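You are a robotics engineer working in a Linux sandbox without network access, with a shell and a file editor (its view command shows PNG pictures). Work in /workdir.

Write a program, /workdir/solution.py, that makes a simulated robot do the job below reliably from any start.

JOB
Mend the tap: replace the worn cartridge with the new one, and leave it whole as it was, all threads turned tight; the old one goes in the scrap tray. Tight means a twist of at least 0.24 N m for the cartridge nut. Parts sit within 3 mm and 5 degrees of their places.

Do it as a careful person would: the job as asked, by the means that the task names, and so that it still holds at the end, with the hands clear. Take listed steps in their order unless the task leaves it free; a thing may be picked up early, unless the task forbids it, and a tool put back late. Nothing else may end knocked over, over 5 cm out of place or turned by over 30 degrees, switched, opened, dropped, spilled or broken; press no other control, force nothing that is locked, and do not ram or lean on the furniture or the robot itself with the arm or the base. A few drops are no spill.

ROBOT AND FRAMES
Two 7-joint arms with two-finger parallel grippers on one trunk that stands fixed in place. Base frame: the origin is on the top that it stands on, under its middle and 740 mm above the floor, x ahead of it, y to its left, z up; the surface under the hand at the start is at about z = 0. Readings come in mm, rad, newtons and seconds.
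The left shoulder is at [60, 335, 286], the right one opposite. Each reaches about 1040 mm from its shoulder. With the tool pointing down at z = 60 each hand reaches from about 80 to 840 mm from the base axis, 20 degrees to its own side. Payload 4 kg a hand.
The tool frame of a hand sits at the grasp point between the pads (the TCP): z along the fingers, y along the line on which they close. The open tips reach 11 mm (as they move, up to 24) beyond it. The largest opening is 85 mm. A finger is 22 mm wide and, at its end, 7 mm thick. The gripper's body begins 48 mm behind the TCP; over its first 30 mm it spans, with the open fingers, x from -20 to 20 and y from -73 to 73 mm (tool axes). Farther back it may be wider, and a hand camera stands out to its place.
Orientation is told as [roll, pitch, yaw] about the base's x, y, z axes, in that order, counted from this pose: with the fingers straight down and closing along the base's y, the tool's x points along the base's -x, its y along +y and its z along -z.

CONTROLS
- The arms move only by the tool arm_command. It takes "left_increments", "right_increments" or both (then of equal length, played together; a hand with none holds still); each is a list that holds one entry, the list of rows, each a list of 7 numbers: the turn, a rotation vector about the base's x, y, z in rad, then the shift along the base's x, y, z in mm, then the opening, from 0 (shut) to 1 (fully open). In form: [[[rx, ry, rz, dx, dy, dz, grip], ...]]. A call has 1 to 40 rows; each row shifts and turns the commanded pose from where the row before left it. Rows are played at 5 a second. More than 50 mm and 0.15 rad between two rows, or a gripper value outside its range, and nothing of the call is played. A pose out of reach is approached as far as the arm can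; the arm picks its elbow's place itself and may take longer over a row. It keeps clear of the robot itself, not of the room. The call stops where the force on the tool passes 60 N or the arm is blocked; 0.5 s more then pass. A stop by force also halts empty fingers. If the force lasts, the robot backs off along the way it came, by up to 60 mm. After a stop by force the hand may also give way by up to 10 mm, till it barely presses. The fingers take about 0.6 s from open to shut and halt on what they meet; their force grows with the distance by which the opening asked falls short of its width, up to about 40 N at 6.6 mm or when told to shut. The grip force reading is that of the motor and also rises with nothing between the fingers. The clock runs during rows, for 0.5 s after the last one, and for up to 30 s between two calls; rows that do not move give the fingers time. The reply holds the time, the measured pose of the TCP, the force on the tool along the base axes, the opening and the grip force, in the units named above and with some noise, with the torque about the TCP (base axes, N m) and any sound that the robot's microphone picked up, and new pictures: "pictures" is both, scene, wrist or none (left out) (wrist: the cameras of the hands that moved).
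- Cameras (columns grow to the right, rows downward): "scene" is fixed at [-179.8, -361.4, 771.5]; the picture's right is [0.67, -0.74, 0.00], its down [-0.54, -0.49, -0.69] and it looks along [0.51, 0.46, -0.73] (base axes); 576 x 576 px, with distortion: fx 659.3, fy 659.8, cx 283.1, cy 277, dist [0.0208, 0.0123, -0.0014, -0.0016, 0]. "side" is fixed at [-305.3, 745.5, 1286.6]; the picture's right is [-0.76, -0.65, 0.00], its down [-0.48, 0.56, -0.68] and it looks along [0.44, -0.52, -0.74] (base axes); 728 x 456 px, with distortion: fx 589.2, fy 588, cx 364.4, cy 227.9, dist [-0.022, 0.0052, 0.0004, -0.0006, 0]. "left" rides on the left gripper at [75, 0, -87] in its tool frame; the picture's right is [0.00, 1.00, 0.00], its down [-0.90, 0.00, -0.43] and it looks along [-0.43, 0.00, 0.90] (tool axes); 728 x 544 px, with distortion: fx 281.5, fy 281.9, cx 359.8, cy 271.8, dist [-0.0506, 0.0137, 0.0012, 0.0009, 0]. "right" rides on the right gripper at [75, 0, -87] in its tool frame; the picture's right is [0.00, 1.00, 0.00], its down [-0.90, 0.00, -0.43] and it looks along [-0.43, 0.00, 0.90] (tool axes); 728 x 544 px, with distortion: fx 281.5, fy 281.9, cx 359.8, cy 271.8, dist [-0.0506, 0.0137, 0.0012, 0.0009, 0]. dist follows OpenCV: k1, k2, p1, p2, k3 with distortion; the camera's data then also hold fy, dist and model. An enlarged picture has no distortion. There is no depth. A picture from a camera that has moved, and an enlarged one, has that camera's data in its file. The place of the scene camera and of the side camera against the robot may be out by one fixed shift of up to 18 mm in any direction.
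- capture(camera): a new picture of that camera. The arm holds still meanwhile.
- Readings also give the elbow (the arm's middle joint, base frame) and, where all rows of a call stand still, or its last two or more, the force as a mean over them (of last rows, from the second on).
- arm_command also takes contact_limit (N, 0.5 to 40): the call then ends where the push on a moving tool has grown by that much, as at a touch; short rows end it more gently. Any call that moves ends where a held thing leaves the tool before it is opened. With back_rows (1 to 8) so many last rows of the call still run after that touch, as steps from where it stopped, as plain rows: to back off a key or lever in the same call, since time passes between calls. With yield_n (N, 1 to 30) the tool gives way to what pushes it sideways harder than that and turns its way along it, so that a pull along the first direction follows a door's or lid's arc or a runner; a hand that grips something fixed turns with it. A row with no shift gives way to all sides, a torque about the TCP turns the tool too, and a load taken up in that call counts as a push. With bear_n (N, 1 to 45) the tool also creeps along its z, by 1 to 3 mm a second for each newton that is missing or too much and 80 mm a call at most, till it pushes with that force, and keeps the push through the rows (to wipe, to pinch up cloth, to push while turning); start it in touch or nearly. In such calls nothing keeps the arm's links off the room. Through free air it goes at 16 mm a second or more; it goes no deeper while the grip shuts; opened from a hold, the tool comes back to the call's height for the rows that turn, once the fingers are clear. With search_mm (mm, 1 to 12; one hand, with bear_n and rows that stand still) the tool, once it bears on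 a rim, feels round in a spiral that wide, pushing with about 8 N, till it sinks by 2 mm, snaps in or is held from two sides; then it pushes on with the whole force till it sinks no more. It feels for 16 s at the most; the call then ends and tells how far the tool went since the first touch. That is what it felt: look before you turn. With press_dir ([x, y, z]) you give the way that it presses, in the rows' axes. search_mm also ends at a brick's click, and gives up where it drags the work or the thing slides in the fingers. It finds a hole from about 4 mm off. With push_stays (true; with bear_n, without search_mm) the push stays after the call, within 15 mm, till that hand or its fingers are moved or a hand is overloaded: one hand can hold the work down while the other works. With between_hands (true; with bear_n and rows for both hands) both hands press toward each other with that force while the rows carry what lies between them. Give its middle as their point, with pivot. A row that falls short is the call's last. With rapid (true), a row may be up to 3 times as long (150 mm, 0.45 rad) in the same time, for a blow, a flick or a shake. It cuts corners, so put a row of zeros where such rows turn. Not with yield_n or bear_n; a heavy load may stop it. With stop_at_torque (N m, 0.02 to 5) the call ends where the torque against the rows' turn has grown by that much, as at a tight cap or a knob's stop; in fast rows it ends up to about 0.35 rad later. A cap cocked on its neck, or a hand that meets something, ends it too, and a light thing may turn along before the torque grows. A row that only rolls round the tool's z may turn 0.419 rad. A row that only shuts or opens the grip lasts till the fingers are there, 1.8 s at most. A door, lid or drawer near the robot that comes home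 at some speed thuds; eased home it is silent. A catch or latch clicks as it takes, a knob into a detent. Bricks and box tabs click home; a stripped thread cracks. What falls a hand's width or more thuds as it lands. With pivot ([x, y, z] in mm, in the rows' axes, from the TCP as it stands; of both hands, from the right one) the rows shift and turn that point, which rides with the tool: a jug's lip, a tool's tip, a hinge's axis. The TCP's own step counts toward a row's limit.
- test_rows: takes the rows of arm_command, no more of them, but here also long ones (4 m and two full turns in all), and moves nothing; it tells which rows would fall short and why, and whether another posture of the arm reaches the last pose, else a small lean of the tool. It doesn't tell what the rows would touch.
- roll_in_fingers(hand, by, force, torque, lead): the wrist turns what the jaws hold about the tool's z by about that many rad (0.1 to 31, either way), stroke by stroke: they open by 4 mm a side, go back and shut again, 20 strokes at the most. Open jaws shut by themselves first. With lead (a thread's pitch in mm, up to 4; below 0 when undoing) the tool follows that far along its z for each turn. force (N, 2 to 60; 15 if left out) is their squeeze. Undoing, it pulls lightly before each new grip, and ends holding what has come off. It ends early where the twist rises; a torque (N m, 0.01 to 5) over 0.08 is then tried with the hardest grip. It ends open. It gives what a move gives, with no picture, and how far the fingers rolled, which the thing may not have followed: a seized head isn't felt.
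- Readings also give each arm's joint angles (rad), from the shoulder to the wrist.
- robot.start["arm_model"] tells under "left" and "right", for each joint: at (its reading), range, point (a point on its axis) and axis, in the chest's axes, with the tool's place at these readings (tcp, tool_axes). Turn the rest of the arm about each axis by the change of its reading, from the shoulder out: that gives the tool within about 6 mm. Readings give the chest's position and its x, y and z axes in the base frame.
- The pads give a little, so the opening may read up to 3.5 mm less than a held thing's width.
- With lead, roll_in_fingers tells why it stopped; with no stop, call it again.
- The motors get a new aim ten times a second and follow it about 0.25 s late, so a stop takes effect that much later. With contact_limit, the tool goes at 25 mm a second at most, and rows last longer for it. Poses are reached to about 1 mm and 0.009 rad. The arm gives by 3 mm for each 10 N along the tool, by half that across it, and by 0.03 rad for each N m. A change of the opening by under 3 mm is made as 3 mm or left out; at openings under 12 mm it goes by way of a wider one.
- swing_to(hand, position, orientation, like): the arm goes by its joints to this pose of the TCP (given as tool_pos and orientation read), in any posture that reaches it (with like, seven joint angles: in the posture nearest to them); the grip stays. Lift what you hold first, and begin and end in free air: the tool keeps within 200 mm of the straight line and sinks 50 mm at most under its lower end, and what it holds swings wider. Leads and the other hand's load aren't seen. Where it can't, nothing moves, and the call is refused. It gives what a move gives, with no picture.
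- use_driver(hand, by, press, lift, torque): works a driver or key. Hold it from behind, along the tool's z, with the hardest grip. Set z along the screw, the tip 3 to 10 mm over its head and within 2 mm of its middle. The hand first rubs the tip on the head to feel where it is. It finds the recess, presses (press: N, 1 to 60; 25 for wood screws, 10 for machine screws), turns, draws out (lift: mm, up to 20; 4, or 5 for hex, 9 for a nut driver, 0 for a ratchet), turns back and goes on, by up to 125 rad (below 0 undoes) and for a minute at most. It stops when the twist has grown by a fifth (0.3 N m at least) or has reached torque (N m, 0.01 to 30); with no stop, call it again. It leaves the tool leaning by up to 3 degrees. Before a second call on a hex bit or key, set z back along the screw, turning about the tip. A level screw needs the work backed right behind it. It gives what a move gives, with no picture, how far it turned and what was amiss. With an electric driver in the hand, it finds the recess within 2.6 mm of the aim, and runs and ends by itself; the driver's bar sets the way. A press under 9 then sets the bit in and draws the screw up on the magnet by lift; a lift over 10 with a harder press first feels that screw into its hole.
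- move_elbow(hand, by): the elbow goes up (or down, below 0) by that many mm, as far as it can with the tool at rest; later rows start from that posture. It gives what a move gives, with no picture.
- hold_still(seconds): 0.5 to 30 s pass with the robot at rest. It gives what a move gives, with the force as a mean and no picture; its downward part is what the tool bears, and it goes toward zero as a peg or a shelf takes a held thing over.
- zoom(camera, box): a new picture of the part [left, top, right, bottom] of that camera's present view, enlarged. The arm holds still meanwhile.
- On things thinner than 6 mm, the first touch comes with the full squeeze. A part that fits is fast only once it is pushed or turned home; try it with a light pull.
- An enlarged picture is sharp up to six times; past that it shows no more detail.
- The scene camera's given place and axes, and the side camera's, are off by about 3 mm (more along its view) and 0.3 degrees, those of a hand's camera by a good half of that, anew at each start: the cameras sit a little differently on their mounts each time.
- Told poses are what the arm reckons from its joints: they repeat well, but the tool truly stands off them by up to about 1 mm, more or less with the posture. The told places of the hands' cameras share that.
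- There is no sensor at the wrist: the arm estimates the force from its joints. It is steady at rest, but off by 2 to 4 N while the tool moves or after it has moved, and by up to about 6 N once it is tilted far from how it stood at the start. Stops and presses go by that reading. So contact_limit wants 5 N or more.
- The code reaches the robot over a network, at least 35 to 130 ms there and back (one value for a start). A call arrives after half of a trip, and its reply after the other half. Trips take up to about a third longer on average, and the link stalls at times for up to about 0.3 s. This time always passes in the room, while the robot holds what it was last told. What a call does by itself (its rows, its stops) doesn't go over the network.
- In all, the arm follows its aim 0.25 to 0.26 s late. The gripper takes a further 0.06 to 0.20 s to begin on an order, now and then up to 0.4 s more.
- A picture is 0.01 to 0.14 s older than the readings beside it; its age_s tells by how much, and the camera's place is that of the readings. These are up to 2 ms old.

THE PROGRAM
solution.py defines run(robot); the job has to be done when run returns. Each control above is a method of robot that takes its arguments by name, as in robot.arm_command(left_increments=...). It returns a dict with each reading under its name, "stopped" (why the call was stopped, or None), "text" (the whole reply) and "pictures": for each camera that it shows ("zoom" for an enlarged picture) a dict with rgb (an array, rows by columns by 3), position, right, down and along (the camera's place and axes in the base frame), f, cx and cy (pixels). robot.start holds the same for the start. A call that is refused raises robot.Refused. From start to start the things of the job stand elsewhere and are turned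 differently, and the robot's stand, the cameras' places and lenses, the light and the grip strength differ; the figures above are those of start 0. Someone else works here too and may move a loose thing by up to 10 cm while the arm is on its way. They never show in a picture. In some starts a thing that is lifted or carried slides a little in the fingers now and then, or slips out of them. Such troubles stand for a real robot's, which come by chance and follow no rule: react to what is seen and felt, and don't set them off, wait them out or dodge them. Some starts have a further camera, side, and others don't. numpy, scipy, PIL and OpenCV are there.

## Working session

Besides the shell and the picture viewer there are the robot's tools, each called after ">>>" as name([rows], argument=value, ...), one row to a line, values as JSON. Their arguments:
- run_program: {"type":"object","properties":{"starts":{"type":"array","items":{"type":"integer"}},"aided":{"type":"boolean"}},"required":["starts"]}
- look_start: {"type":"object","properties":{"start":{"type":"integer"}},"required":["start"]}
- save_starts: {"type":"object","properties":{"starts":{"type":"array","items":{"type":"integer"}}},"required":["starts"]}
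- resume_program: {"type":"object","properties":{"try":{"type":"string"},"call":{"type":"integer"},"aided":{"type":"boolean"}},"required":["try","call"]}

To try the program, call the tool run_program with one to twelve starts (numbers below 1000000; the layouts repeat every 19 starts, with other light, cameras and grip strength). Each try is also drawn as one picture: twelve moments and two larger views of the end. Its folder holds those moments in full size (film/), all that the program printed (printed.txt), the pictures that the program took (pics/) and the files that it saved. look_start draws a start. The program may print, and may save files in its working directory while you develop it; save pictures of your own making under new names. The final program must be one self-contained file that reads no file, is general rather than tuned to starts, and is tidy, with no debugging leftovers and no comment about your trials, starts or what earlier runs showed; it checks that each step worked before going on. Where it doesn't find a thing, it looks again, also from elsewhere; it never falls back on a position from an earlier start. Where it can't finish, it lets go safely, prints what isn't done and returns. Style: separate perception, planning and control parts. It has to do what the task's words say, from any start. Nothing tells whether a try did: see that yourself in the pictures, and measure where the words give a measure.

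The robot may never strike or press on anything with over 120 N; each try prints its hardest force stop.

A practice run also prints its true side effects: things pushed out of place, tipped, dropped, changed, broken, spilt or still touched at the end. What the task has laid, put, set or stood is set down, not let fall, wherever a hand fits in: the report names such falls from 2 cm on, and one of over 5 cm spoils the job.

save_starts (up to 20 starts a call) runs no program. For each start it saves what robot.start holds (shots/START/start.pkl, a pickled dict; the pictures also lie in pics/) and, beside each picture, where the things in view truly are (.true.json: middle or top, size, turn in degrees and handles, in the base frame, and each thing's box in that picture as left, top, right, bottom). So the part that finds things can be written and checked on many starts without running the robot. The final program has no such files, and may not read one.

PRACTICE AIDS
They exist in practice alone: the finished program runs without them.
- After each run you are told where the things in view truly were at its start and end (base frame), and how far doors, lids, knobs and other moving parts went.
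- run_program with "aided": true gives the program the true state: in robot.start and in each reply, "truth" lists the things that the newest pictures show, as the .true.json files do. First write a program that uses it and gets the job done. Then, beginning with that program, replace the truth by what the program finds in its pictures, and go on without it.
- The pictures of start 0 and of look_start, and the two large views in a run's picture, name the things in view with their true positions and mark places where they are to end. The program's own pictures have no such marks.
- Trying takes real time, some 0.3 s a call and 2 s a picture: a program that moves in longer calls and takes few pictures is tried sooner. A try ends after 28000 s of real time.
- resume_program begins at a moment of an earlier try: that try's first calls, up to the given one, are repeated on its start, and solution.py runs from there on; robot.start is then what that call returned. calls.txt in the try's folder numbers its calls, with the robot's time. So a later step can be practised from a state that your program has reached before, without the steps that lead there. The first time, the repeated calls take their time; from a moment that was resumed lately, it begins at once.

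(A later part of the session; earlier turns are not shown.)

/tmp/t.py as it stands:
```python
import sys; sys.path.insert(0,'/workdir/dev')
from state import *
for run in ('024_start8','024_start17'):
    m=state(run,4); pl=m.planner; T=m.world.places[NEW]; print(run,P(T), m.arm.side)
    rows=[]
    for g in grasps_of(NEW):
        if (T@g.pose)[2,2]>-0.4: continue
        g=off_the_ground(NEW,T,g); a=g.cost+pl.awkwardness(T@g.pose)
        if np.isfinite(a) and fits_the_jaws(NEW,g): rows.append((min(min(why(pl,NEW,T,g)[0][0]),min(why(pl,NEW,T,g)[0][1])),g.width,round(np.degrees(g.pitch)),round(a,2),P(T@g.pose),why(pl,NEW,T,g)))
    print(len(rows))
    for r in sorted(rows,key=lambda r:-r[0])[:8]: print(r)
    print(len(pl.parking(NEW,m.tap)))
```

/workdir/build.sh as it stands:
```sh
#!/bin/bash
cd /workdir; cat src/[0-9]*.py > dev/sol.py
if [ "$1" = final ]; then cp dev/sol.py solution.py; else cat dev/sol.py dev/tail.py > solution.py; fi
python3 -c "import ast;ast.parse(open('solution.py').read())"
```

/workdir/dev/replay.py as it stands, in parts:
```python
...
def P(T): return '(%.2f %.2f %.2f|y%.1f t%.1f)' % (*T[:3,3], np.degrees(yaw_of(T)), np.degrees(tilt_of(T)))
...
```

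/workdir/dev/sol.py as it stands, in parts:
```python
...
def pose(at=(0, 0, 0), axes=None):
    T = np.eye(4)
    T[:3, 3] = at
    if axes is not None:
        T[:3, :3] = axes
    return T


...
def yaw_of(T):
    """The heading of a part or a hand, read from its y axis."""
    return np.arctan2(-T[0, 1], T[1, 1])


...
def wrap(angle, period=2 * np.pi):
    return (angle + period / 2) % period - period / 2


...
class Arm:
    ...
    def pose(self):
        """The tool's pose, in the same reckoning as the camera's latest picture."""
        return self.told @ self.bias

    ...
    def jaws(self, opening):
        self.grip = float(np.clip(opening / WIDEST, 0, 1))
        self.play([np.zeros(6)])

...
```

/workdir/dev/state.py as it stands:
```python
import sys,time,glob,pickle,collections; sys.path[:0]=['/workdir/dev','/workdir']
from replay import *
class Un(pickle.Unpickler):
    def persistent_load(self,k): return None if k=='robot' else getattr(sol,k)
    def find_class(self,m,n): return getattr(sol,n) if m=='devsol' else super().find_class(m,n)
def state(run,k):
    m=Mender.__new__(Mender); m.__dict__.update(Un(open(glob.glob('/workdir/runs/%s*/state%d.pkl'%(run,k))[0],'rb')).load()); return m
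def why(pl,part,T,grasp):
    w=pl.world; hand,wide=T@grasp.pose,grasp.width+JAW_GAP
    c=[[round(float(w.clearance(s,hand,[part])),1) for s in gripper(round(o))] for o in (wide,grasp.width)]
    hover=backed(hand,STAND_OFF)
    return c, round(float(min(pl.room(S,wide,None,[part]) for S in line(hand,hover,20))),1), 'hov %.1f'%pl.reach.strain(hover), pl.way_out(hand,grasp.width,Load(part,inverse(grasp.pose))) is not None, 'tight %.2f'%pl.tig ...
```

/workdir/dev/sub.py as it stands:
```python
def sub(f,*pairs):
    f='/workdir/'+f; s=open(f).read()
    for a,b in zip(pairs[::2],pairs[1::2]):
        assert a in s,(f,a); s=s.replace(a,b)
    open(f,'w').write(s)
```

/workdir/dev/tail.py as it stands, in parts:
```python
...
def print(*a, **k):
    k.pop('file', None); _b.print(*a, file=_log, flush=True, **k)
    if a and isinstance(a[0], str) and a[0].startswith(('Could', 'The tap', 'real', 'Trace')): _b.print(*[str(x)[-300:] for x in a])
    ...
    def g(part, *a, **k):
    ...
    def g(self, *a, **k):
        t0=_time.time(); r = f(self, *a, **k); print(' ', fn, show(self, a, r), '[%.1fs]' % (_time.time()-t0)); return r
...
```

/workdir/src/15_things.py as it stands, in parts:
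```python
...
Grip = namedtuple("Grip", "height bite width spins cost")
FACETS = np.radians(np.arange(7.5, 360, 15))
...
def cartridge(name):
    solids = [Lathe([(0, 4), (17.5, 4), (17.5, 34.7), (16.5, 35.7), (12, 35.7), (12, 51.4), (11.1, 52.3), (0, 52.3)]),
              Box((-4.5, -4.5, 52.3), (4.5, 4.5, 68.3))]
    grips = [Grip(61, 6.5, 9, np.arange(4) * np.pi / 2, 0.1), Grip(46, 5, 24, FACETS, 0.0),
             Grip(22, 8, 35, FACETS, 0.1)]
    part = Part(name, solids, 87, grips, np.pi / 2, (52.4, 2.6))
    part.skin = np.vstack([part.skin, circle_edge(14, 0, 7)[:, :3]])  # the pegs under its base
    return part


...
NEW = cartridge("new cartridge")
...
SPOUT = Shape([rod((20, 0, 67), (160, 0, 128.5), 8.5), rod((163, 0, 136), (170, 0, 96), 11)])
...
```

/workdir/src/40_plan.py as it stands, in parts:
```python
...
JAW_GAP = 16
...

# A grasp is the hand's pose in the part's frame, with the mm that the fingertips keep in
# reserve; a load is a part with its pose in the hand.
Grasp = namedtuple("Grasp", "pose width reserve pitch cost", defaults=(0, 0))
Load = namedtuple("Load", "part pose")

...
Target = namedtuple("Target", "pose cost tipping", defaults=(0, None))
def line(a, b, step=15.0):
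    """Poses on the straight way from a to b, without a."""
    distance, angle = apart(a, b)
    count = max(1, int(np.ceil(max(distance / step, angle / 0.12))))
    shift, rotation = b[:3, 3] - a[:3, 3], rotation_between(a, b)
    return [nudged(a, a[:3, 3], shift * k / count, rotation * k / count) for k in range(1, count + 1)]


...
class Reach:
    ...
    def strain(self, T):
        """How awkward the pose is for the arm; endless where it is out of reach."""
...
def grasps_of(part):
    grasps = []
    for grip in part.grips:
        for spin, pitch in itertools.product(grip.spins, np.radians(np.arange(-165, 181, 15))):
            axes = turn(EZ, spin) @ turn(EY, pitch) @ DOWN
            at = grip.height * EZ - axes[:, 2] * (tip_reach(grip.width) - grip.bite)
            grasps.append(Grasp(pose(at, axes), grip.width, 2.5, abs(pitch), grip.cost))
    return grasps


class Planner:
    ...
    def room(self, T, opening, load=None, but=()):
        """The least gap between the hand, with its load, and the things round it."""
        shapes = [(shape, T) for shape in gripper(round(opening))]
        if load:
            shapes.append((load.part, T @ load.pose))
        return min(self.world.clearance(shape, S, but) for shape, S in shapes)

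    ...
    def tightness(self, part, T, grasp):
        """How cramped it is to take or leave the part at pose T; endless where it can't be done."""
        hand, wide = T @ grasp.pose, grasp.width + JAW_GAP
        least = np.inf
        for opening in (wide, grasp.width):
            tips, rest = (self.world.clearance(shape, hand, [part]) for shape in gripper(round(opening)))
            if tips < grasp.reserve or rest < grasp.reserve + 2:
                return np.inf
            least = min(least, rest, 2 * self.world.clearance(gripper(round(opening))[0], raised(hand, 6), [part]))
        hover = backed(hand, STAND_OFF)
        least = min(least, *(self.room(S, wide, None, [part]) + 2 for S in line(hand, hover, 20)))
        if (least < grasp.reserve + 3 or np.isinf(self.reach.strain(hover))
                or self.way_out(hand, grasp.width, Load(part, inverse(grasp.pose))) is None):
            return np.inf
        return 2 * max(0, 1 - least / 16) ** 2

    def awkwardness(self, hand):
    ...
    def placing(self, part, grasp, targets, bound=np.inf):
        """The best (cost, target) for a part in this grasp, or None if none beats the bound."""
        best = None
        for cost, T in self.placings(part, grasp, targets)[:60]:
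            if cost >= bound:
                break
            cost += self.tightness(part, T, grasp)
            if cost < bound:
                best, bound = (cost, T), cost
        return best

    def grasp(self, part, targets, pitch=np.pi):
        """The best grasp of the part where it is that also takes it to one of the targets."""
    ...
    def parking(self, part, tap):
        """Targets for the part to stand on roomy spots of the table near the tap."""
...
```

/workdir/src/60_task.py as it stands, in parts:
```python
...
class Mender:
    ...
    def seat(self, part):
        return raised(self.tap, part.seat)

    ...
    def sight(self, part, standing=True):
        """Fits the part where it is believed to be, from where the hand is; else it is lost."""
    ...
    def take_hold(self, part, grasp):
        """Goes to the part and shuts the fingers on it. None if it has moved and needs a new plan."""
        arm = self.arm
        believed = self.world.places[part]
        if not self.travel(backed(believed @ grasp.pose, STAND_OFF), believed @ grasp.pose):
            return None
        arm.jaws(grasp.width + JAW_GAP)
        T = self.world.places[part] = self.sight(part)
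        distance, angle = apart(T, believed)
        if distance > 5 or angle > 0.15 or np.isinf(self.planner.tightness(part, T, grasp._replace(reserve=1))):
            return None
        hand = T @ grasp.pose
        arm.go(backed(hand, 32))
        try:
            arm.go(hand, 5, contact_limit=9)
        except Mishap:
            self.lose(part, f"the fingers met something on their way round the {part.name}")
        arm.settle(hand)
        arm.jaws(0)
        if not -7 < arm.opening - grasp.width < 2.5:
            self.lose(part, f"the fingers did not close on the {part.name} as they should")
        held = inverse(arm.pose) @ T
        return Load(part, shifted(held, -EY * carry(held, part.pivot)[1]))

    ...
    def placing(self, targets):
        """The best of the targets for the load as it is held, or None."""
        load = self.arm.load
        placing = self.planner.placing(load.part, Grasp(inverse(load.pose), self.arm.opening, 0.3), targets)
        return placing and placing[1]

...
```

```bash
cd /workdir; cat src/20_view.py src/25_fit.py
```

```text
# ======================================================================================
# Perception: pictures
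# ======================================================================================

MOUNT = pose((75, 0, -87), np.array([[0, -0.9025, -0.4307], [1, 0, 0], [0, -0.4307, 0.9025]]))


class Camera:
    """A pinhole camera with lens distortion, at the place that a picture tells.
    `slant` is how it truly sits on its mount."""

    def __init__(self, picture, slant):
        axes = np.stack([picture[k] for k in ("right", "down", "along")], 1)
        self.told = pose(picture["position"], Rotation.from_matrix(axes).as_matrix())
        self.height, self.width = picture["rgb"].shape[:2]
        self.f = picture["f"]
        self.matrix = np.array([[self.f, 0, picture["cx"]], [0, picture.get("fy", self.f), picture["cy"]],
                                [0, 0, 1]], float)
        self.dist = np.asarray(picture.get("dist", np.zeros(5)), float)
        self.place(self.told @ slant)

    def place(self, T):
        self.eye, self.axes = T[:3, 3], T[:3, :3]

    def project(self, points):
        p = (np.asarray(points, float) - self.eye) @ self.axes
        depth = np.maximum(p[..., 2], 1e-3)
        x, y = np.clip(p[..., 0] / depth, -3, 3), np.clip(p[..., 1] / depth, -3, 3)
        k1, k2, p1, p2 = self.dist[:4]
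        r2 = x * x + y * y
        gain = 1 + k1 * r2 + k2 * r2 * r2
        bent = np.stack([x * gain + 2 * p1 * x * y + p2 * (r2 + 2 * x * x),
                         y * gain + p1 * (r2 + 2 * y * y) + 2 * p2 * x * y], -1)
        return bent * np.diag(self.matrix)[:2] + self.matrix[:2, 2]

    def rays(self, pixels):
        flat = cv2.undistortPoints(np.asarray(pixels, float).reshape(-1, 1, 2), self.matrix, self.dist)[:, 0]
        return unit(np.c_[flat, np.ones(len(flat))]) @ self.axes.T

    def on_level(self, pixels, z):
        rays = self.rays(pixels)
        return self.eye + rays * ((z - self.eye[2]) / np.minimum(rays[:, 2], -1e-3))[:, None]

    def scale(self, point):
        """Pixels per mm at that point."""
        return self.f / np.maximum((point - self.eye) @ self.axes[:, 2], 1.0)

    def shows(self, pixels, margin=2):
        u, v = pixels[..., 0], pixels[..., 1]
        return (u >= margin) & (v >= margin) & (u < self.width - margin) & (v < self.height - margin)

    def box_round(self, point, radius):
        """The part of the picture to enlarge for a ball of that radius."""
        size = np.array([self.width, self.height])
        half = size * np.clip(radius * self.scale(point) / self.height, 1 / 12, 1 / 2)
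        middle = np.clip(self.project(point), half, size - half)
        return [int(round(c)) for c in (*(middle - half), *(middle + half))]


class View(Camera):
    """A picture. `balance` makes the table's colour grey; `opening` is given for a hand's camera."""

    def __init__(self, picture, slant, balance=1.0, opening=None):
        super().__init__(picture, slant)
        self.rgb = (np.asarray(picture["rgb"]) * balance).astype(np.float32)
        self.hand, self.opening = self.told @ inverse(MOUNT), opening
        self.fingers = [] if opening is None else [(s, self.hand) for s in gripper(round(opening))]
        self.blurs = {}

    def blurred(self, sigma):
        sigma = 0.7 * 1.5 ** max(0, round(np.log(sigma / 0.7) / np.log(1.5)))
        if sigma not in self.blurs:
            self.blurs[sigma] = cv2.GaussianBlur(self.rgb, (0, 0), sigma)
        return self.blurs[sigma]

    def tint(self, colour):
        """How strongly each pixel shows the colour, from about 0 for grey to 1."""
        r, g, b = cv2.split(self.blurred(0.7))
        excess = {"red": r - 2 * g + np.minimum(g, b), "blue": b - np.maximum(r, g),
                  "wood": np.minimum(r - b, 3 * (g - b))}[colour]
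        return excess / (np.maximum(r, b) + 25)

    def hidden(self, points, things):
        """Which points lie behind one of the (shape, pose) things or behind the own hand."""
        return screened(points, self.eye, [*things, *self.fingers])

    def silhouette(self, things, margin):
        """A mask of the things' solids, widened by so many pixels."""
        mask = np.zeros((self.height, self.width), np.uint8)
        for shape, T in things:
            for solid in shape.solids:
                points = carry(T, solid.skin(15.0))
                points = points[(points - self.eye) @ self.axes[:, 2] > 15]
                if len(points) > 2:
                    outline = np.clip(self.project(points), -2000, 3000).astype(np.int32)
                    cv2.fillConvexPoly(mask, cv2.convexHull(outline), 1)
        return cv2.dilate(mask, disc(margin)) > 0


def disc(radius):
    return cv2.getStructuringElement(cv2.MORPH_ELLIPSE, (2 * int(radius) + 1,) * 2)


def screened(points, eye, things):
    """Which points the (shape, pose) things hide from the eye."""
    toward = unit(eye - points)
    hidden = np.zeros(len(points), bool)
    for shape, T in things:
        gap = carry(T, shape.middle) - points
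        aside = gap - toward * np.maximum(np.sum(gap * toward, 1), 0)[:, None]
        live = np.flatnonzero((norm(aside) < shape.radius) & ~hidden)
        if len(live):
            to_own = inverse(T)
            hidden[live] = shape.blocks(carry(to_own, points[live]), carry(to_own, eye - 30 * toward[live]))
    return hidden


def sample(image, pixels):
    """The image's values at these places (an array of two or three axes, the last u and v)."""
    grid = np.asarray(pixels, np.float32).reshape(len(pixels), -1, 2)
    values = cv2.remap(image, grid[..., 0], grid[..., 1], cv2.INTER_LINEAR, borderMode=cv2.BORDER_REPLICATE)
    return values.reshape(np.shape(pixels)[:-1] + image.shape[2:])


def patches(mask, least):
    """The pixel lists of the mask's connected patches, the largest first."""
    count, labels, stats, _ = cv2.connectedComponentsWithStats(mask.astype(np.uint8), connectivity=4)
    areas = stats[:, cv2.CC_STAT_AREA]
    return [np.argwhere(labels == i)[:, ::-1] for i in sorted(range(1, count), key=lambda i: -areas[i])[:60]
            if areas[i] >= least]


def bare_table(view):
    """A mask of the empty table top: the large, calm stretches of one grey."""
    logs = np.log(view.blurred(1.5) + 12)
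    slope = np.hypot(cv2.Sobel(logs, -1, 1, 0), cv2.Sobel(logs, -1, 0, 1)).max(-1) / 8
    light = logs.mean(-1)
    hue = logs - light[..., None]
    calm = patches(cv2.erode((slope < 0.022).astype(np.uint8), disc(2)), 2500)
    looks = [(p, np.median(light[p[:, 1], p[:, 0]]), np.median(hue[p[:, 1], p[:, 0]], 0)) for p in calm]
    looks = [(p, lit, tone) for p, lit, tone in looks if lit > np.log(55) and np.abs(tone).max() < 0.2]
    mask = np.zeros(light.shape, np.uint8)
    if looks:
        _, table_light, table_tone = looks[0]
        for p, lit, tone in looks:
            if abs(lit - table_light) < 0.25 and np.abs(tone - table_tone).max() < 0.04:
                mask[p[:, 1], p[:, 0]] = 1
        mask &= np.abs(hue - table_tone).max(-1) < 0.09
    return cv2.dilate(cv2.erode(mask, disc(2)), disc(4)) > 0


def white_balance(picture):
    view = View(picture, pose())
    table = view.rgb[bare_table(view)]
    grey = np.median(table, 0) if len(table) else np.ones(3)
    return grey.mean() / grey


# ======================================================================================
# Perception: fitting a shape's edges to pictures
# ======================================================================================

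# `support` is the share of the shape's visible edges that the pictures bear out.
Fit = namedtuple("Fit", "pose support")

# How far a fit may stray from where it began: mm along, then rad about, x, y and z.
FREE = (20, 20, 20, 0.3, 0.3, 0.3)
STANDING = (20, 20, 0.01, 1e-4, 1e-4, 0.3)
PINCHED = (20, 0.15, 20, 0.004, 0.3, 0.3)


def seen_edges(view, shape, T, others, spacing):
    """The shape's edge samples, in its own frame and some pixels apart, that the view shows."""
    step = max(round(4 * spacing / view.scale(carry(T, shape.middle))) / 4, 0.75)
    edges = shape.edges(carry(inverse(T), view.eye), step)
    points = carry(T, edges[:, :3])
    keep = view.shows(view.project(points), 4) & (shape.distance(edges[:, :3]) > -0.3)
    edges, points = edges[keep], points[keep]
    return edges[~view.hidden(points, [(shape, T), *others])]


def edge_pixels(view, edges, T):
    """Where the edge samples lie in the picture, and which way they run there."""
    points = carry(T, edges[:, :3])
    pixels = view.project(points)
    return pixels, unit(view.project(points + 0.1 * edges[:, 3:] @ T[:3, :3].T) - pixels)


def contrast(a, b):
    return norm(a - b) / (0.5 * norm(a + b) + 60)


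def match_edges(view, edges, T, reach):
    """For each edge sample the nearest clear edge within reach mm: place, normal and weight."""
    pixels, along = edge_pixels(view, edges, T)
    across = along[:, ::-1] * (1, -1)
    span = max(reach * view.scale(carry(T, edges[:, :3].mean(0))), 2.5)
    offsets = np.linspace(-span, span, 25)
    blur = max(1.0, span / 7)
    places = pixels[:, None] + across[:, None] * offsets[:, None]

    def change(way):
        return contrast(*(sample(view.blurred(blur), places + s * blur * way[:, None]) for s in (1, -1)))

    sharp = np.maximum(change(across) - 0.7 * change(along), 0)
    inner = sharp[:, 1:-1]
    peaks = (inner >= sharp[:, :-2]) & (inner >= sharp[:, 2:])
    merit = peaks * np.sqrt(np.minimum(inner, 0.3)) * np.exp(-(offsets[1:-1] / span) ** 2)
    rows, best = np.arange(len(sharp)), merit.argmax(1) + 1
    a, b, c = (sharp[rows, best + k] for k in (-1, 0, 1))
    fine = np.clip(0.5 * (a - c) / np.minimum(a - 2 * b + c, -1e-6), -0.5, 0.5)
    found = pixels + across * (offsets[best] + fine * (offsets[1] - offsets[0]))[:, None]
    return found, across, np.clip((b - 0.012) / 0.05, 0, 1) * (merit.max(1) > 0)


def edge_gaps(shape, T, views, others, reach):
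    """Rows of edge point, gap in mm, the gap's slope along x, y and z, weight and mm per pixel."""
    rows = [np.zeros((0, 9))]
    for view in views:
        edges = seen_edges(view, shape, T, others, 6)
        if len(edges):
            found, across, weight = match_edges(view, edges, T, reach)
            points = carry(T, edges[:, :3])
            grain = 1 / view.scale(points.mean(0))
            gaps = [np.sum((view.project(points + d) - found) * across, 1) * grain for d in (0, EX, EY, EZ)]
            rows.append(np.column_stack([points, gaps[0], *(g - gaps[0] for g in gaps[1:]), weight,
                                         np.full(len(points), grain)]))
    return np.split(np.vstack(rows), [3, 4, 7, 8], axis=1)


def refine(shape, start, views, others, leeway, axes, reach):
    """Robust Gauss-Newton on the gaps between the shape's edges and those in the pictures."""
    T = start
    to_leeway = np.kron(np.eye(2), axes.T) / np.array(leeway)[:, None]
    stiffness = to_leeway.T @ to_leeway
    for reach in np.geomspace(reach, 0.9, 5):
        points, gap, slope, weight, grain = edge_gaps(shape, T, views, others, reach)
        pivot = carry(T, shape.pivot)
        jacobian = np.hstack([slope, np.cross(points - pivot, slope)])
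        strayed = np.r_[pivot - carry(start, shape.pivot), rotation_between(start, T)][:, None]
        step = np.zeros((6, 1))
        for _ in range(4):
            trust = weight / (1 + ((gap + jacobian @ step) / np.maximum(0.3 * reach, grain)) ** 2)
            step = -np.linalg.solve(jacobian.T @ (trust * jacobian) + stiffness,
                                    jacobian.T @ (trust * gap) + stiffness @ strayed)
        T = nudged(T, pivot, step[:3, 0], step[3:, 0])
    _, gap, _, weight, grain = edge_gaps(shape, T, views, others, 1.2)
    borne = weight * np.exp(-(gap / np.maximum(0.45, 1.2 * grain)) ** 2)
    return Fit(T, borne.sum() / (len(borne) + 15))


def edge_maps(view, shrink):
    """The shrunk picture's edge strength for eight directions of an edge, less the clutter."""
    small = cv2.resize(view.rgb, None, fx=shrink, fy=shrink, interpolation=cv2.INTER_AREA)
    small = cv2.GaussianBlur(small, (0, 0), 0.8)
    gx, gy = cv2.Sobel(small, -1, 1, 0) / 4, cv2.Sobel(small, -1, 0, 1) / 4
    across = [norm(gy * np.cos(a) - gx * np.sin(a)) / (norm(small) + 60) for a in np.arange(8) * np.pi / 8]
    maps = [np.clip((across[k] - 0.7 * across[k - 4] - 0.01) / 0.1, 0, 1) for k in range(8)]
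    maps = np.array([cv2.GaussianBlur(cv2.dilate(m, disc(1)), (0, 0), 0.7) for m in maps])
    return maps - cv2.GaussianBlur(maps.mean(0), (0, 0), 5)


def best_starts(shape, starts, shifts, views, grain):
    """Tries each start at each of the shifts, `grain` mm apart; gives the poses, best first."""
    middle = carry(starts[0], shape.middle)
    shrinks = [min(1.0, 2.2 / (grain * view.scale(middle))) for view in views]
    maps = [edge_maps(view, shrink) for view, shrink in zip(views, shrinks)]
    ranked = []
    for T in starts:
        total, count = np.zeros(len(shifts)), 10
        middle = carry(T, shape.middle)
        for view, shrink, strength in zip(views, shrinks, maps):
            pixels, along = edge_pixels(view, seen_edges(view, shape, T, [], 3.5 / shrink), T)
            bins = np.round(np.arctan2(along[:, 1], along[:, 0]) * 8 / np.pi).astype(int) % 8
            moves = view.project(middle + shifts) - view.project(middle)
            growth = view.scale(middle + shifts) / view.scale(middle)
            centre = view.project(middle)
            places = (centre + (pixels - centre) * growth[:, None, None] + moves[:, None] + 0.5) * shrink
            u, v = (np.clip(places[..., k].astype(int), 0, strength.shape[2 - k] - 1) for k in (0, 1))
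            total += strength[bins, v, u].sum(1)
            count += len(pixels)
        ranked.append((total.max() / count, shifted(T, shifts[total.argmax()])))
    return [T for _, T in sorted(ranked, key=lambda r: -r[0])]


def spun_to_dots(part, T, views, others):
    """The pose turned about its own axis so that its dots lie on the red and the blue one."""
    spins = [T @ upright((0, 0, 0), a) for a in np.radians(np.arange(0, 360, 4))]
    dots = np.array([carry(S, part.dots) for S in spins])
    score = np.zeros(len(spins))
    for view in views:
        for k, colour in enumerate(("red", "blue")):
            size = 1.2 * view.scale(dots[0, k])
            tint = cv2.GaussianBlur(np.clip(view.tint(colour), 0, 1), (0, 0), max(size, 0.5))
            score += sample(tint, view.project(dots[:, k])) * ~view.hidden(dots[:, k], [(part, T), *others])
    return spins[score.argmax()] if score.max() > 0.15 else T


def locate(shape, starts, shifts, views, others, leeway, grain=1.5, axes=np.eye(3), tries=3):
    """The best fit of the shape from among the starts and their shifts."""
    starts = best_starts(shape, starts, shifts, views, grain)[:tries]
    best = max((refine(shape, T, views, others, leeway, axes, 1.5 * grain) for T in starts),
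               key=lambda fit: fit.support)
    if shape in (NEW, WORN):
        return refine(shape, spun_to_dots(shape, best.pose, views, others), views, others, leeway, axes, 1.5)
    return best


def spins_of(part, step):
    """Enough turns about its axis to cover all looks of the part."""
    return np.arange(0, part.period - 1e-6, step) if part.period else np.zeros(1)


def locate_standing(part, T, views, others, reach=9):
    """Fits a part that stands upright near pose T, at any turn."""
    starts = [T @ upright((0, 0, 0), a) for a in spins_of(part, 0.2 if part is not LEVER else 0.09)]
    shifts = lattice(ticks_within(reach, 1.5), ticks_within(reach, 1.5), [0])
    return locate(part, starts, shifts, views, others, STANDING)


def locate_near(part, T, views, others):
    """Fits a part that lies about at pose T, however it may lean."""
    return locate(part, [T], lattice(*[ticks_within(4.5, 1.5)] * 3), views, others, FREE)


def locate_held(part, T, view):
    """Fits a part between the pads, where it may have slid and swung from pose T."""
    axes = view.hand[:3, :3]
    pinch = carry(view.hand, (0, 0, tip_reach(view.opening) - 7))
    spins = np.radians({LEVER: [0, -6, 6], NUT: [0, -15, 15, 30]}.get(part, [0]))
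    starts = [nudged(T @ upright((0, 0, 0), spin), pinch, 0, axes[:, 1] * swing)
              for swing in np.radians([0, -5, 5, -10, 10, -16, 16, -23, 23, -30, 30]) for spin in spins]
    shifts = lattice(ticks_within(9, 1.5), [0], ticks_within(9, 1.5)) @ axes.T
    unmoved = refine(part, T, [view], [], PINCHED, axes, 1.5)
    moved = locate(part, starts, shifts, [view], [], PINCHED, axes=axes)
    return moved if moved.support > unmoved.support + 0.02 else unmoved


def locate_anyhow(part, spot, levels, views, others):
    """Fits a part that lies in any way near the spot, its lowest point on one of the levels."""
    shifts = lattice(ticks_within(24, 3), ticks_within(24, 3), np.subtract(levels, np.mean(levels)))
    best = Fit(None, 0)
    for tilts in ((0, 13), (28, 46, 68, 90), (112, 135, 160, 180)):
        starts = []
        for tilt in np.radians(tilts):
            for way in np.linspace(0, 2 * np.pi, max(1, round(20 * np.sin(tilt))), endpoint=False):
                for spin in spins_of(part, 0.3 if part is LEVER else 0.5):
                    axes = turn(EZ, way) @ turn(EY, tilt) @ turn(EZ, spin)
                    foot = np.mean(levels) - (part.skin @ axes[2]).min()
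                    starts.append(pose(np.r_[spot[:2] - (axes @ part.pivot)[:2], foot], axes))
        fit = locate(part, starts, shifts, views, others, FREE, grain=3, tries=5)
        best = max(best, fit, key=lambda fit: fit.support)
        if best.support > 0.55:
            break
    return best
```

```bash
cd /workdir; cat src/30_find.py; cat dev/replay.py dev/show.sh; python3 /tmp/t.py
```

```text
# ======================================================================================
# Perception: finding things, and the lie of the table
# ======================================================================================

def dot_centres(view, colour, z):
    """The pixel places of small round dots of that colour, taken to lie at height z."""
    tint = view.tint(colour)
    centres = []
    for patch in patches(tint > 0.16, 3):
        values = tint[patch[:, 1], patch[:, 0]]
        weights = np.clip(values / np.percentile(values, 90) - 0.3, 0, 0.4)
        centre = np.average(patch, 0, weights)
        radius = np.sqrt(weights.sum() / 0.4 / np.pi) / view.scale(view.on_level(centre, z)[0])
        if 1.5 < radius < 5:
            centres.append(centre)
    return centres


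def dot_pairs(view):
    """The red and blue dots that could be those of the seated lever: pixels and lever pose."""
    z = LEVER.seat + LEVER.dots[0, 2]
    pairs = []
    for pixels in itertools.product(dot_centres(view, "red", z), dot_centres(view, "blue", z)):
        red, blue = view.on_level(pixels, z)
        if abs(norm(red - blue) - 16) < 2.5:
            yaw = np.arctan2(blue[0] - red[0], red[1] - blue[1])
            pairs.append((np.array(pixels), upright(np.r_[(red + blue)[:2] / 2, LEVER.seat], yaw)))
    return pairs


def find_tap(views):
    """The tap's frame: a pair of dots with the slab under it. None if there is none."""
    shifts = lattice(ticks_within(12, 3), ticks_within(12, 3), [0])
    fits = []
    for view in views:
        for _, lever in dot_pairs(view):
            tap = raised(lever, -LEVER.seat)
            starts = [tap @ upright((0, 0, 0), a) for a in ticks_within(0.25, 0.025)]
            fits.append(locate(SLAB, starts, shifts, views, [(BODY, tap), (LEVER, lever)], STANDING, 3))
    best = max(fits, key=lambda fit: fit.support, default=None)
    return best.pose if best and best.support > 0.3 else None


def find_spout(tap, views):
    starts = [tap @ upright((0, 0, 0), a) for a in np.radians(np.arange(0, 360, 2))]
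    return best_starts(SPOUT, starts, np.zeros((1, 3)), views, 4)[0]


def find_box(shape, colour, views, others):
    """The pose of a box-like thing of that colour on the table, or None."""
    size, fits = np.sort(shape.size[:2]), []
    for view in views:
        for patch in patches(cv2.morphologyEx((view.tint(colour) > 0.16).astype(np.uint8),
                                              cv2.MORPH_OPEN, disc(2)), 500):
            ground = view.on_level(patch[::5], 0.7 * shape.size[2])[:, :2].astype(np.float32)
            middle, sides, angle = cv2.minAreaRect(ground)
            if np.all(np.abs(np.sort(sides) - size) < 22):
                crosswise = (sides[0] > sides[1]) != (shape.size[0] > shape.size[1])
                start = upright((*middle, 0), np.radians(angle + 90 * crosswise))
                if all(apart(start, fit.pose)[0] > 25 for fit in fits):
                    starts = [start @ upright((0, 0, 0), a) for a in ticks_within(0.12, 0.04)]
                    shifts = lattice(ticks_within(12, 3), ticks_within(12, 3), [0])
                    fits.append(locate(shape, starts, shifts, views, others, STANDING, 3, tries=1))
    best = max(fits, key=lambda fit: fit.support, default=None)
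    return best.pose if best and best.support > 0.2 else None


def gather(sightings, radius):
    """Merges (point, weight) sightings into spots, the best attested first."""
    spots = []
    while sightings:
        points, weights = (np.array(column) for column in zip(*sightings))
        near = norm(points[:, None, :2] - points[None, :, :2]) < radius
        group = near[(near @ weights).argmax()]
        spots.append(np.average(points[group], 0, weights[group]))
        sightings = [s for s, taken in zip(sightings, group) if not taken]
    return spots


def blue_spots(views):
    """Places on the table that show the blue of the new cartridge's body."""
    sightings = []
    for view in views:
        for patch in patches(view.tint("blue") > 0.25, 12):
            point = view.on_level(patch.mean(0), 22)[0]
            area = len(patch) / view.scale(point) ** 2
            if 100 < area < 2500 and norm(point - view.eye) < 1000:
                sightings.append((point, min(area, 600)))
    return gather(sightings, 30)


def changed_patches(before, now, known):
    """The pixels where a picture differs from an earlier one from the same place, other than
    where the known things are or were."""
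    grid = lattice(np.arange(now.height), np.arange(now.width))[:, ::-1]
    earlier = sample(before.blurred(1), before.project(now.on_level(grid, 10)).reshape(now.height, -1, 2))
    later = now.blurred(1) * np.median(earlier) / np.median(now.blurred(1))
    beyond = np.maximum(later - cv2.dilate(earlier, disc(1)), cv2.erode(earlier, disc(1)) - later)
    changed = beyond.max(-1) > 0.18 * (earlier.mean(-1) + 30)
    changed &= ~now.silhouette([*known, *now.fingers], 5)
    return patches(cv2.morphologyEx(changed.astype(np.uint8), cv2.MORPH_CLOSE, disc(5)), 40)


def changed_spots(pairs, known, tap):
    """Places on the table or the slab where pairs of (earlier, later) views show something new."""
    sightings = []
    for before, now in pairs:
        for patch in changed_patches(before, now, known):
            middle = cv2.minAreaRect(patch.astype(np.float32))[0]
            point = now.on_level(middle, 50)[0]
            if SLAB.distance(carry(inverse(tap), point)) > 13:
                point = now.on_level(middle, 12)[0]
            area = len(patch) / now.scale(point) ** 2
            if 150 < area < 9000 and norm(point - now.eye) < 900:
                sightings.append((point, min(area, 1200)))
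    return gather(sightings, 35)


def looks_blue(T, views):
    """Whether the cartridge at pose T has a blue body."""
    points = carry(T, np.vstack([circle_edge(r, z, 4)[:, :3] for r, z in ((17.4, 12), (17.4, 26), (14.5, 35.7))]))
    tints = [sample(view.tint("blue"), view.project(points))[~view.hidden(points, [(NEW, T)])] for view in views]
    return np.mean(np.concatenate(tints) > 0.2) > 0.4


class TableMap:
    """For each cell of the table, the height above which it is known to be free. Wherever a
    picture shows bare table, the line of sight to it is free; two pictures have to agree."""

    CELL, LOW, COUNT, UNKNOWN = 10.0, np.array([-300.0, -900.0]), (135, 180), 900.0

    def __init__(self):
        self.cells = self.LOW + self.CELL * (lattice(*map(np.arange, self.COUNT)) + 0.5)
        self.lowest = np.full((2, len(self.cells)), self.UNKNOWN)
        self.modelled = np.zeros(len(self.cells), bool)
        self.update()

    def add(self, view):
        bare = bare_table(view)
        heights = np.full(len(self.cells), self.UNKNOWN)
        for z in np.arange(min(400, view.eye[2] - 60) // 20, -1, -1) * 20:
            pixels = view.project(np.c_[self.cells, np.full(len(self.cells), z)])
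            shown = np.flatnonzero(view.shows(pixels))
            u, v = pixels[shown].round().astype(int).T
            heights[shown[bare[v, u]]] = z
        self.lowest = np.sort(np.vstack([self.lowest, heights]), 0)[:2]
        self.update()

    def leave_out(self, shape, T):
        """Leaves the ground of a thing, and its shadow, to the thing's own model."""
        outline = cv2.convexHull(carry(T, shape.skin)[:, :2].astype(np.float32))
        near = np.flatnonzero(norm(self.cells - carry(T, shape.middle)[:2]) < shape.radius + 40)
        self.modelled[near] |= [cv2.pointPolygonTest(outline, tuple(map(float, self.cells[i])), True) > -32
                                for i in near]
        self.update()

    def update(self):
        heights = np.where(self.modelled, 0, self.lowest[1]).astype(np.float32).reshape(self.COUNT)
        self.ceiling = cv2.dilate(cv2.medianBlur(heights, 3), disc(1))
        self.room = self.CELL * cv2.distanceTransform((self.ceiling == 0).astype(np.uint8), cv2.DIST_L2, 5)

    def index(self, points):
        cell = ((np.asarray(points)[..., :2] - self.LOW) / self.CELL).astype(int)
        return tuple(np.clip(cell[..., k], 0, self.COUNT[k] - 1) for k in (0, 1))

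    def height(self, points):
        return self.ceiling[self.index(points)]

    def free_radius(self, points):
        return self.room[self.index(points)]


def calibrate(sightings):
    """From the lever's dots as seen from several places, as (view, pixels): the camera's slant
    on its mount, the point midway between the dots, and the misfit in mm."""
    z = LEVER.seat + LEVER.dots[0, 2]

    def slant_of(x):
        return pose(x[:3], turn(x[3:6], 1))

    def misfits(x):
        rows = []
        for view, pixels in sightings:
            view.place(view.told @ slant_of(x))
            rows.append(view.on_level(pixels, z)[:, :2].ravel() - x[6:])
        return np.concatenate(rows)

    first, pixels = sightings[0]
    guess = np.r_[np.zeros(6), first.on_level(pixels, z)[:, :2].ravel()]
    x = least_squares(lambda x: np.r_[misfits(x) / 0.15, x[:3] / 2, x[3:6] / 0.004], guess, loss="soft_l1").x
    return slant_of(x), (x[6:8] + x[8:]) / 2, np.sqrt(np.mean(misfits(x) ** 2))


import sys,time,glob,pickle; sys.path[:0]=['/workdir/dev','/workdir']
import numpy as np,cv2,sol
from sol import *; from mont import mont
np.set_printoptions(precision=2,suppress=True,linewidth=200)
def P(T): return '(%.2f %.2f %.2f|y%.1f t%.1f)' % (*T[:3,3], np.degrees(yaw_of(T)), np.degrees(tilt_of(T)))
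def rec(run,n):
    d=pickle.load(open(glob.glob('/workdir/runs/%03d_*/f%02d.pkl'%(run,n))[0],'rb'))
    d['views']=[View(dict(v['picture'],rgb=cv2.imdecode(v['jpg'],1)),v['slant'],v['balance'],v['opening']) for v in d['views']]
    d['shape']=getattr(sol,d['part']); d['others']=[(getattr(sol,k),T) for k,T in d['others']]
    return d
def redo(d):
    f=getattr(sol,d['fn'])
    if d['fn']=='locate_held': return f(d['shape'],*d['args'],d['views'][0])
    return f(d['shape'],*d['args'],d['views'],d['others'])
def draw(view,shape,T,others=(),sp=9):
    im=np.ascontiguousarray(np.clip(view.rgb,0,255).astype(np.uint8))
    e=seen_edges(view,shape,T,others,sp)
    for u,v in view.project(carry(T,e[:,:3])): cv2.circle(im,(int(u*8),int(v*8)),11,(0,255,0),-1,cv2.LINE_AA,3)
    return im
def dims(cases,make,d0,reaches=(1.5,1,.8,.7,.7)):
    """cases: list of [views,T,others,free(6 flags)]; joint fit of dims and poses"""
    d=np.array(d0,float)
    for reach in reaches:
        Js=[];rs=[];ws=[]; sh=make(d); alts=[make(d+1e-4*e) for e in np.eye(len(d))]
        for ci,(views,T,others,free) in enumerate(cases):
            for v in views:
                eye=carry(inverse(T),v.eye); E=sh.edges(eye,1.0); Pts=carry(T,E[:,:3])
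                keep=v.shows(v.project(Pts),4)&(sh.distance(E[:,:3])>-.3)&~v.hidden(Pts,[(sh,T),*others])
                if keep.sum()<3: continue
                f,n,w=match_edges(v,E[keep],T,reach); s=v.scale(Pts.mean(0))
                res=lambda Q:np.sum((v.project(Q[keep])-f)*n,1)/s
                r0=res(Pts); J=np.zeros((len(r0),len(d)+6*len(cases)))
                for k,a in enumerate(alts):
                    E2=a.edges(eye,1.0)
                    if len(E2)==len(E): J[:,k]=(res(carry(T,E2[:,:3]))-r0)*1e4
                g=np.stack([(res(Pts+.01*e)-r0)*100 for e in np.eye(3)],1)
                J[:,len(d)+6*ci:len(d)+6*ci+6]=np.hstack([g,np.cross(Pts[keep]-T[:3,3],g)/20])*free
                Js.append(J); rs.append(r0); ws.append(w/(1+(r0/.2)**2))
        J,r,W=np.vstack(Js),np.concatenate(rs),np.concatenate(ws)
        x=-np.linalg.solve(J.T@(J*W[:,None])+np.eye(J.shape[1])*.3,J.T@(r*W)); d+=x[:len(d)]
        for ci,c in enumerate(cases):
            y=x[len(d)+6*ci:][:6]; c[1]=nudged(c[1],c[1][:3,3],y[:3],y[3:]/20)
    print(d,'rms %.3f'%np.sqrt((W*r*r).sum()/W.sum()),[P(c[1]) for c in cases]); return make(d)
#!/bin/bash
# show.sh run [from-pattern] : the log without plain moves
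f=$(ls -d /workdir/runs/$1*/ | head -1)log.txt
sed -n "/${2:-.}/,\$p" $f | grep -vE '^    t[0-9]+ . arm_ \{\} .*\]  $' | sed -E 's/ q\[[^]]*\]//; s/stopped in row ([0-9]+) \([a-z]+ hand\): /STOP\1 /; s/the force on the tool changed.*asked; the commanded/touch/' | grep -v parking | cut -c1-${3:-190}
024_start8 (226.87 -121.26 16.90|y-47.6 t90.6) right
25
(3.9, 35, 75, np.float64(0.94), '(244.85 -140.10 31.19|y-47.7 t164.2)', ([[6.8, 3.9], [5.0, 3.9]], 4.2, 'hov 0.2', True, 'tight inf'))
(3.3, 35, 120, np.float64(0.87), '(237.10 -131.67 29.80|y-47.7 t150.5)', ([[4.9, 3.3], [3.3, 3.9]], -535.0, 'hov 0.0', False, 'tight inf'))
(0.8, 35, 120, np.float64(1.37), '(234.58 -133.95 32.13|y-47.9 t148.2)', ([[2.1, 0.8], [1.9, 1.8]], -579.5, 'hov 0.1', False, 'tight inf'))
(-7.5, 35, 90, np.float64(0.62), '(245.11 -134.59 31.61|y132.4 t162.5)', ([[1.9, -7.5], [2.1, -7.3]], -10.3, 'hov 0.0', False, 'tight inf'))
(-7.5, 35, 90, np.float64(0.62), '(245.11 -134.59 31.61|y-47.6 t162.5)', ([[1.9, -7.5], [2.1, -7.3]], -10.4, 'hov 0.0', False, 'tight inf'))
(-7.8, 35, 120, np.float64(1.41), '(239.58 -129.41 34.10|y132.4 t146.2)', ([[1.9, -7.8], [2.4, -7.8]], -8.0, 'hov 0.2', False, 'tight inf'))
(-8.2, 35, 105, np.float64(0.94), '(242.37 -131.81 33.49|y132.4 t157.5)', ([[1.9, -8.2], [2.2, -7.9]], -9.5, 'hov 0.1', False, 'tight inf'))
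(-8.2, 35, 105, np.float64(0.84), '(242.37 -131.81 33.49|y-47.6 t157.5)', ([[1.9, -8.2], [2.2, -7.9]], -9.6, 'hov 0.0', False, 'tight inf'))
72
024_start17 (440.44 -119.67 0.00|y-1.9 t0.0) left
215
(2.2, 24, 15, np.float64(0.41), '(441.24 -114.83 64.31|y80.6 t165.0)', ([[5.9, 2.2], [8.6, 5.9]], 7.2, 'hov 0.0', True, 'tight inf'))
(2.2, 24, 15, np.float64(0.48), '(441.24 -114.83 64.31|y-99.4 t165.0)', ([[5.9, 2.2], [8.6, 5.9]], -622.2, 'hov 0.1', True, 'tight inf'))
(2.1, 24, 0, np.float64(0.01), '(440.44 -119.67 64.95|y65.6 t180.0)', ([[4.8, 2.1], [9.2, 3.1]], 2.2, 'hov 0.0', True, 'tight inf'))
(2.1, 24, 0, np.float64(0.1), '(440.44 -119.67 64.95|y-114.4 t180.0)', ([[4.8, 2.1], [9.2, 3.1]], 2.2, 'hov 0.1', True, 'tight inf'))
(0.7, 24, 0, np.float64(0.02), '(440.44 -119.67 64.95|y50.6 t180.0)', ([[5.4, 0.7], [9.5, 0.7]], 0.6, 'hov 0.0', False, 'tight inf'))
(0.7, 24, 0, np.float64(0.06), '(440.44 -119.67 64.95|y-129.4 t180.0)', ([[5.4, 0.7], [9.5, 0.7]], 0.6, 'hov 0.1', False, 'tight inf'))
(0.2, 24, 30, np.float64(0.84), '(439.52 -110.24 62.41|y95.6 t150.0)', ([[3.3, 0.2], [4.6, 5.5]], 9.4, 'hov 0.0', True, 'tight inf'))
(0.2, 24, 30, np.float64(0.81), '(439.52 -110.24 62.41|y-84.4 t150.0)', ([[3.3, 0.2], [4.6, 5.5]], 13.6, 'hov 0.0', True, 'tight inf'))
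72
```

```bash
cd /workdir; cat > /tmp/e.py <<'EOF'
import sys; sys.path.insert(0,'/workdir/dev')
from sub import sub
sub('src/15_things.py',
'''    grips = [Grip(61, 6.5, 9, np.arange(4) * np.pi / 2, 0.1), Grip(46, 5, 24, FACETS, 0.0),
             Grip(22, 8, 35, FACETS, 0.1)]
''','''    square = np.arange(4) * np.pi / 2
    grips = [Grip(61, 6.5, 9, square, 0.1), Grip(65, 5, 9, square, 0.6),
             Grip(46, 5, 24, FACETS, 0.0), Grip(49, 4, 24, FACETS, 0.5),
             Grip(22, 8, 35, FACETS, 0.1), Grip(31, 5, 35, FACETS, 0.5), Grip(11, 5, 35, FACETS, 0.5)]
''')
sub('src/40_plan.py',
'''# A grasp is the hand's pose in the part's frame, with the mm that the fingertips keep in
# reserve; a load is a part with its pose in the hand.
Grasp = namedtuple("Grasp", "pose width reserve pitch cost", defaults=(0, 0))
''','''# A grasp is the hand's pose in the part's frame, with the mm that the hand keeps in reserve
# and the `gap` by which the jaws open wider; a load is a part with its pose in the hand.
Grasp = namedtuple("Grasp", "pose width reserve pitch cost gap", defaults=(0, 0, JAW_GAP))
''',
'''            grasps.append(Grasp(pose(at, axes), grip.width, 2.5, abs(pitch), grip.cost))
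    return grasps
''','''            grasp = Grasp(pose(at, axes), grip.width, 2.5, abs(pitch), grip.cost)
            grasps += [grasp, grasp._replace(cost=grip.cost + 0.5, gap=JAW_GAP / 2)]
    return grasps
''',
'''        hand, wide = T @ grasp.pose, grasp.width + JAW_GAP
''','''        hand, wide = T @ grasp.pose, grasp.width + grasp.gap
''',
'''            if tips < grasp.reserve or rest < grasp.reserve + 2:
''','''            if min(tips, rest) < grasp.reserve:
''',
'''        least = min(least, *(self.room(S, wide, None, [part]) + 2 for S in line(hand, hover, 20)))
        if (least < grasp.reserve + 3 or np.isinf(self.reach.strain(hover))
''','''        least = min(least, *(self.room(S, wide, None, [part]) for S in line(hand, hover, 15)))
        if (least < grasp.reserve or np.isinf(self.reach.strain(hover))
''',
'''        return 2 * max(0, 1 - least / 16) ** 2
''','''        return 2 * max(0, 1 - least / 16) ** 2 + max(0, 6 - least) / 2
''',
'''            cost += self.tightness(part, T, grasp)
            if cost < bound:
''','''            cost += self.tightness(part, T, grasp._replace(gap=JAW_GAP))
            if cost < bound:
''')
sub('src/60_task.py',
'''        arm.jaws(grasp.width + JAW_GAP)
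        T = self.world.places[part] = self.sight(part)
''','''        arm.jaws(grasp.width + grasp.gap)
        T = self.world.places[part] = self.sight(part)
''')
EOF
python3 /tmp/e.py; ./build.sh; cat > /tmp/t.py <<'EOF'
import sys; sys.path.insert(0,'/workdir/dev')
from state import *
for run in ('024_start8','024_start17'):
    m=state(run,4); pl=m.planner; T=m.world.places[NEW]; print(run,P(T), m.arm.side, 'spout %.1f'%np.degrees(wrap(yaw_of(m.world.places[SPOUT])-yaw_of(m.tap))))
    for name,tg,pitch in (('seat',[Target(m.seat(NEW))],0.3),('park',pl.parking(NEW,m.tap),np.pi)):
        t0=time.time(); g=pl.grasp(NEW,tg,pitch)
        print(name,'%.1fs'%(time.time()-t0), g and (g.width,np.degrees(g.pitch),g.cost,g.gap,P(T@g.pose),pl.tightness(NEW,T,g),P(pl.placing(NEW,g,tg)[1])))
for f in sorted(glob.glob('/workdir/runs/*/log.txt')):
    for l in open(f):
        if l.startswith('  survey'):
            import re
            a=re.findall(r"\(([-\d. ]+)\|y([-\d.]+)",l); s=re.findall(r"'SPOUT': '\([-\d. ]+\|y([-\d.]+)",l); print(f[14:28], float(s[0])-float(a[0][1]))
EOF
python3 /tmp/t.py
```

```text
024_start8 (226.87 -121.26 16.90|y-47.6 t90.6) right spout -34.0
seat 0.1s None
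park 1.7s (35, np.float64(75.0), 0.5, 16, '(251.54 -147.28 33.99|y-47.7 t164.2)', np.float64(0.17416654179931776), '(237.97 223.46 7.36|y151.1 t32.0)')
024_start17 (440.44 -119.67 0.00|y-1.9 t0.0) left spout -34.0
seat 3.0s (9, np.float64(14.999999999999998), 1.1, 8.0, '(440.61 -114.68 83.63|y88.1 t165.0)', np.float64(1.3386207865350057), '(319.65 -79.42 87.00|y-0.3 t0.0)')
park 3.9s (9, np.float64(29.999999999999996), 0.6, 16, '(440.76 -110.03 81.70|y-91.9 t150.0)', np.float64(0.0680148081706782), '(39.65 -159.42 0.00|y90.0 t0.0)')
017_start0/log -34.0
018_start1/log -34.0
018_start2/log -34.0
019_start3/log -34.0
020_start1/log -34.0
020_start4/log -34.0
022_start1/log -34.0
022_start4/log -34.0
024_start12/lo -34.0
024_start17/lo -34.0
024_start3/log -34.0
024_start8/log -33.99999999999999
```

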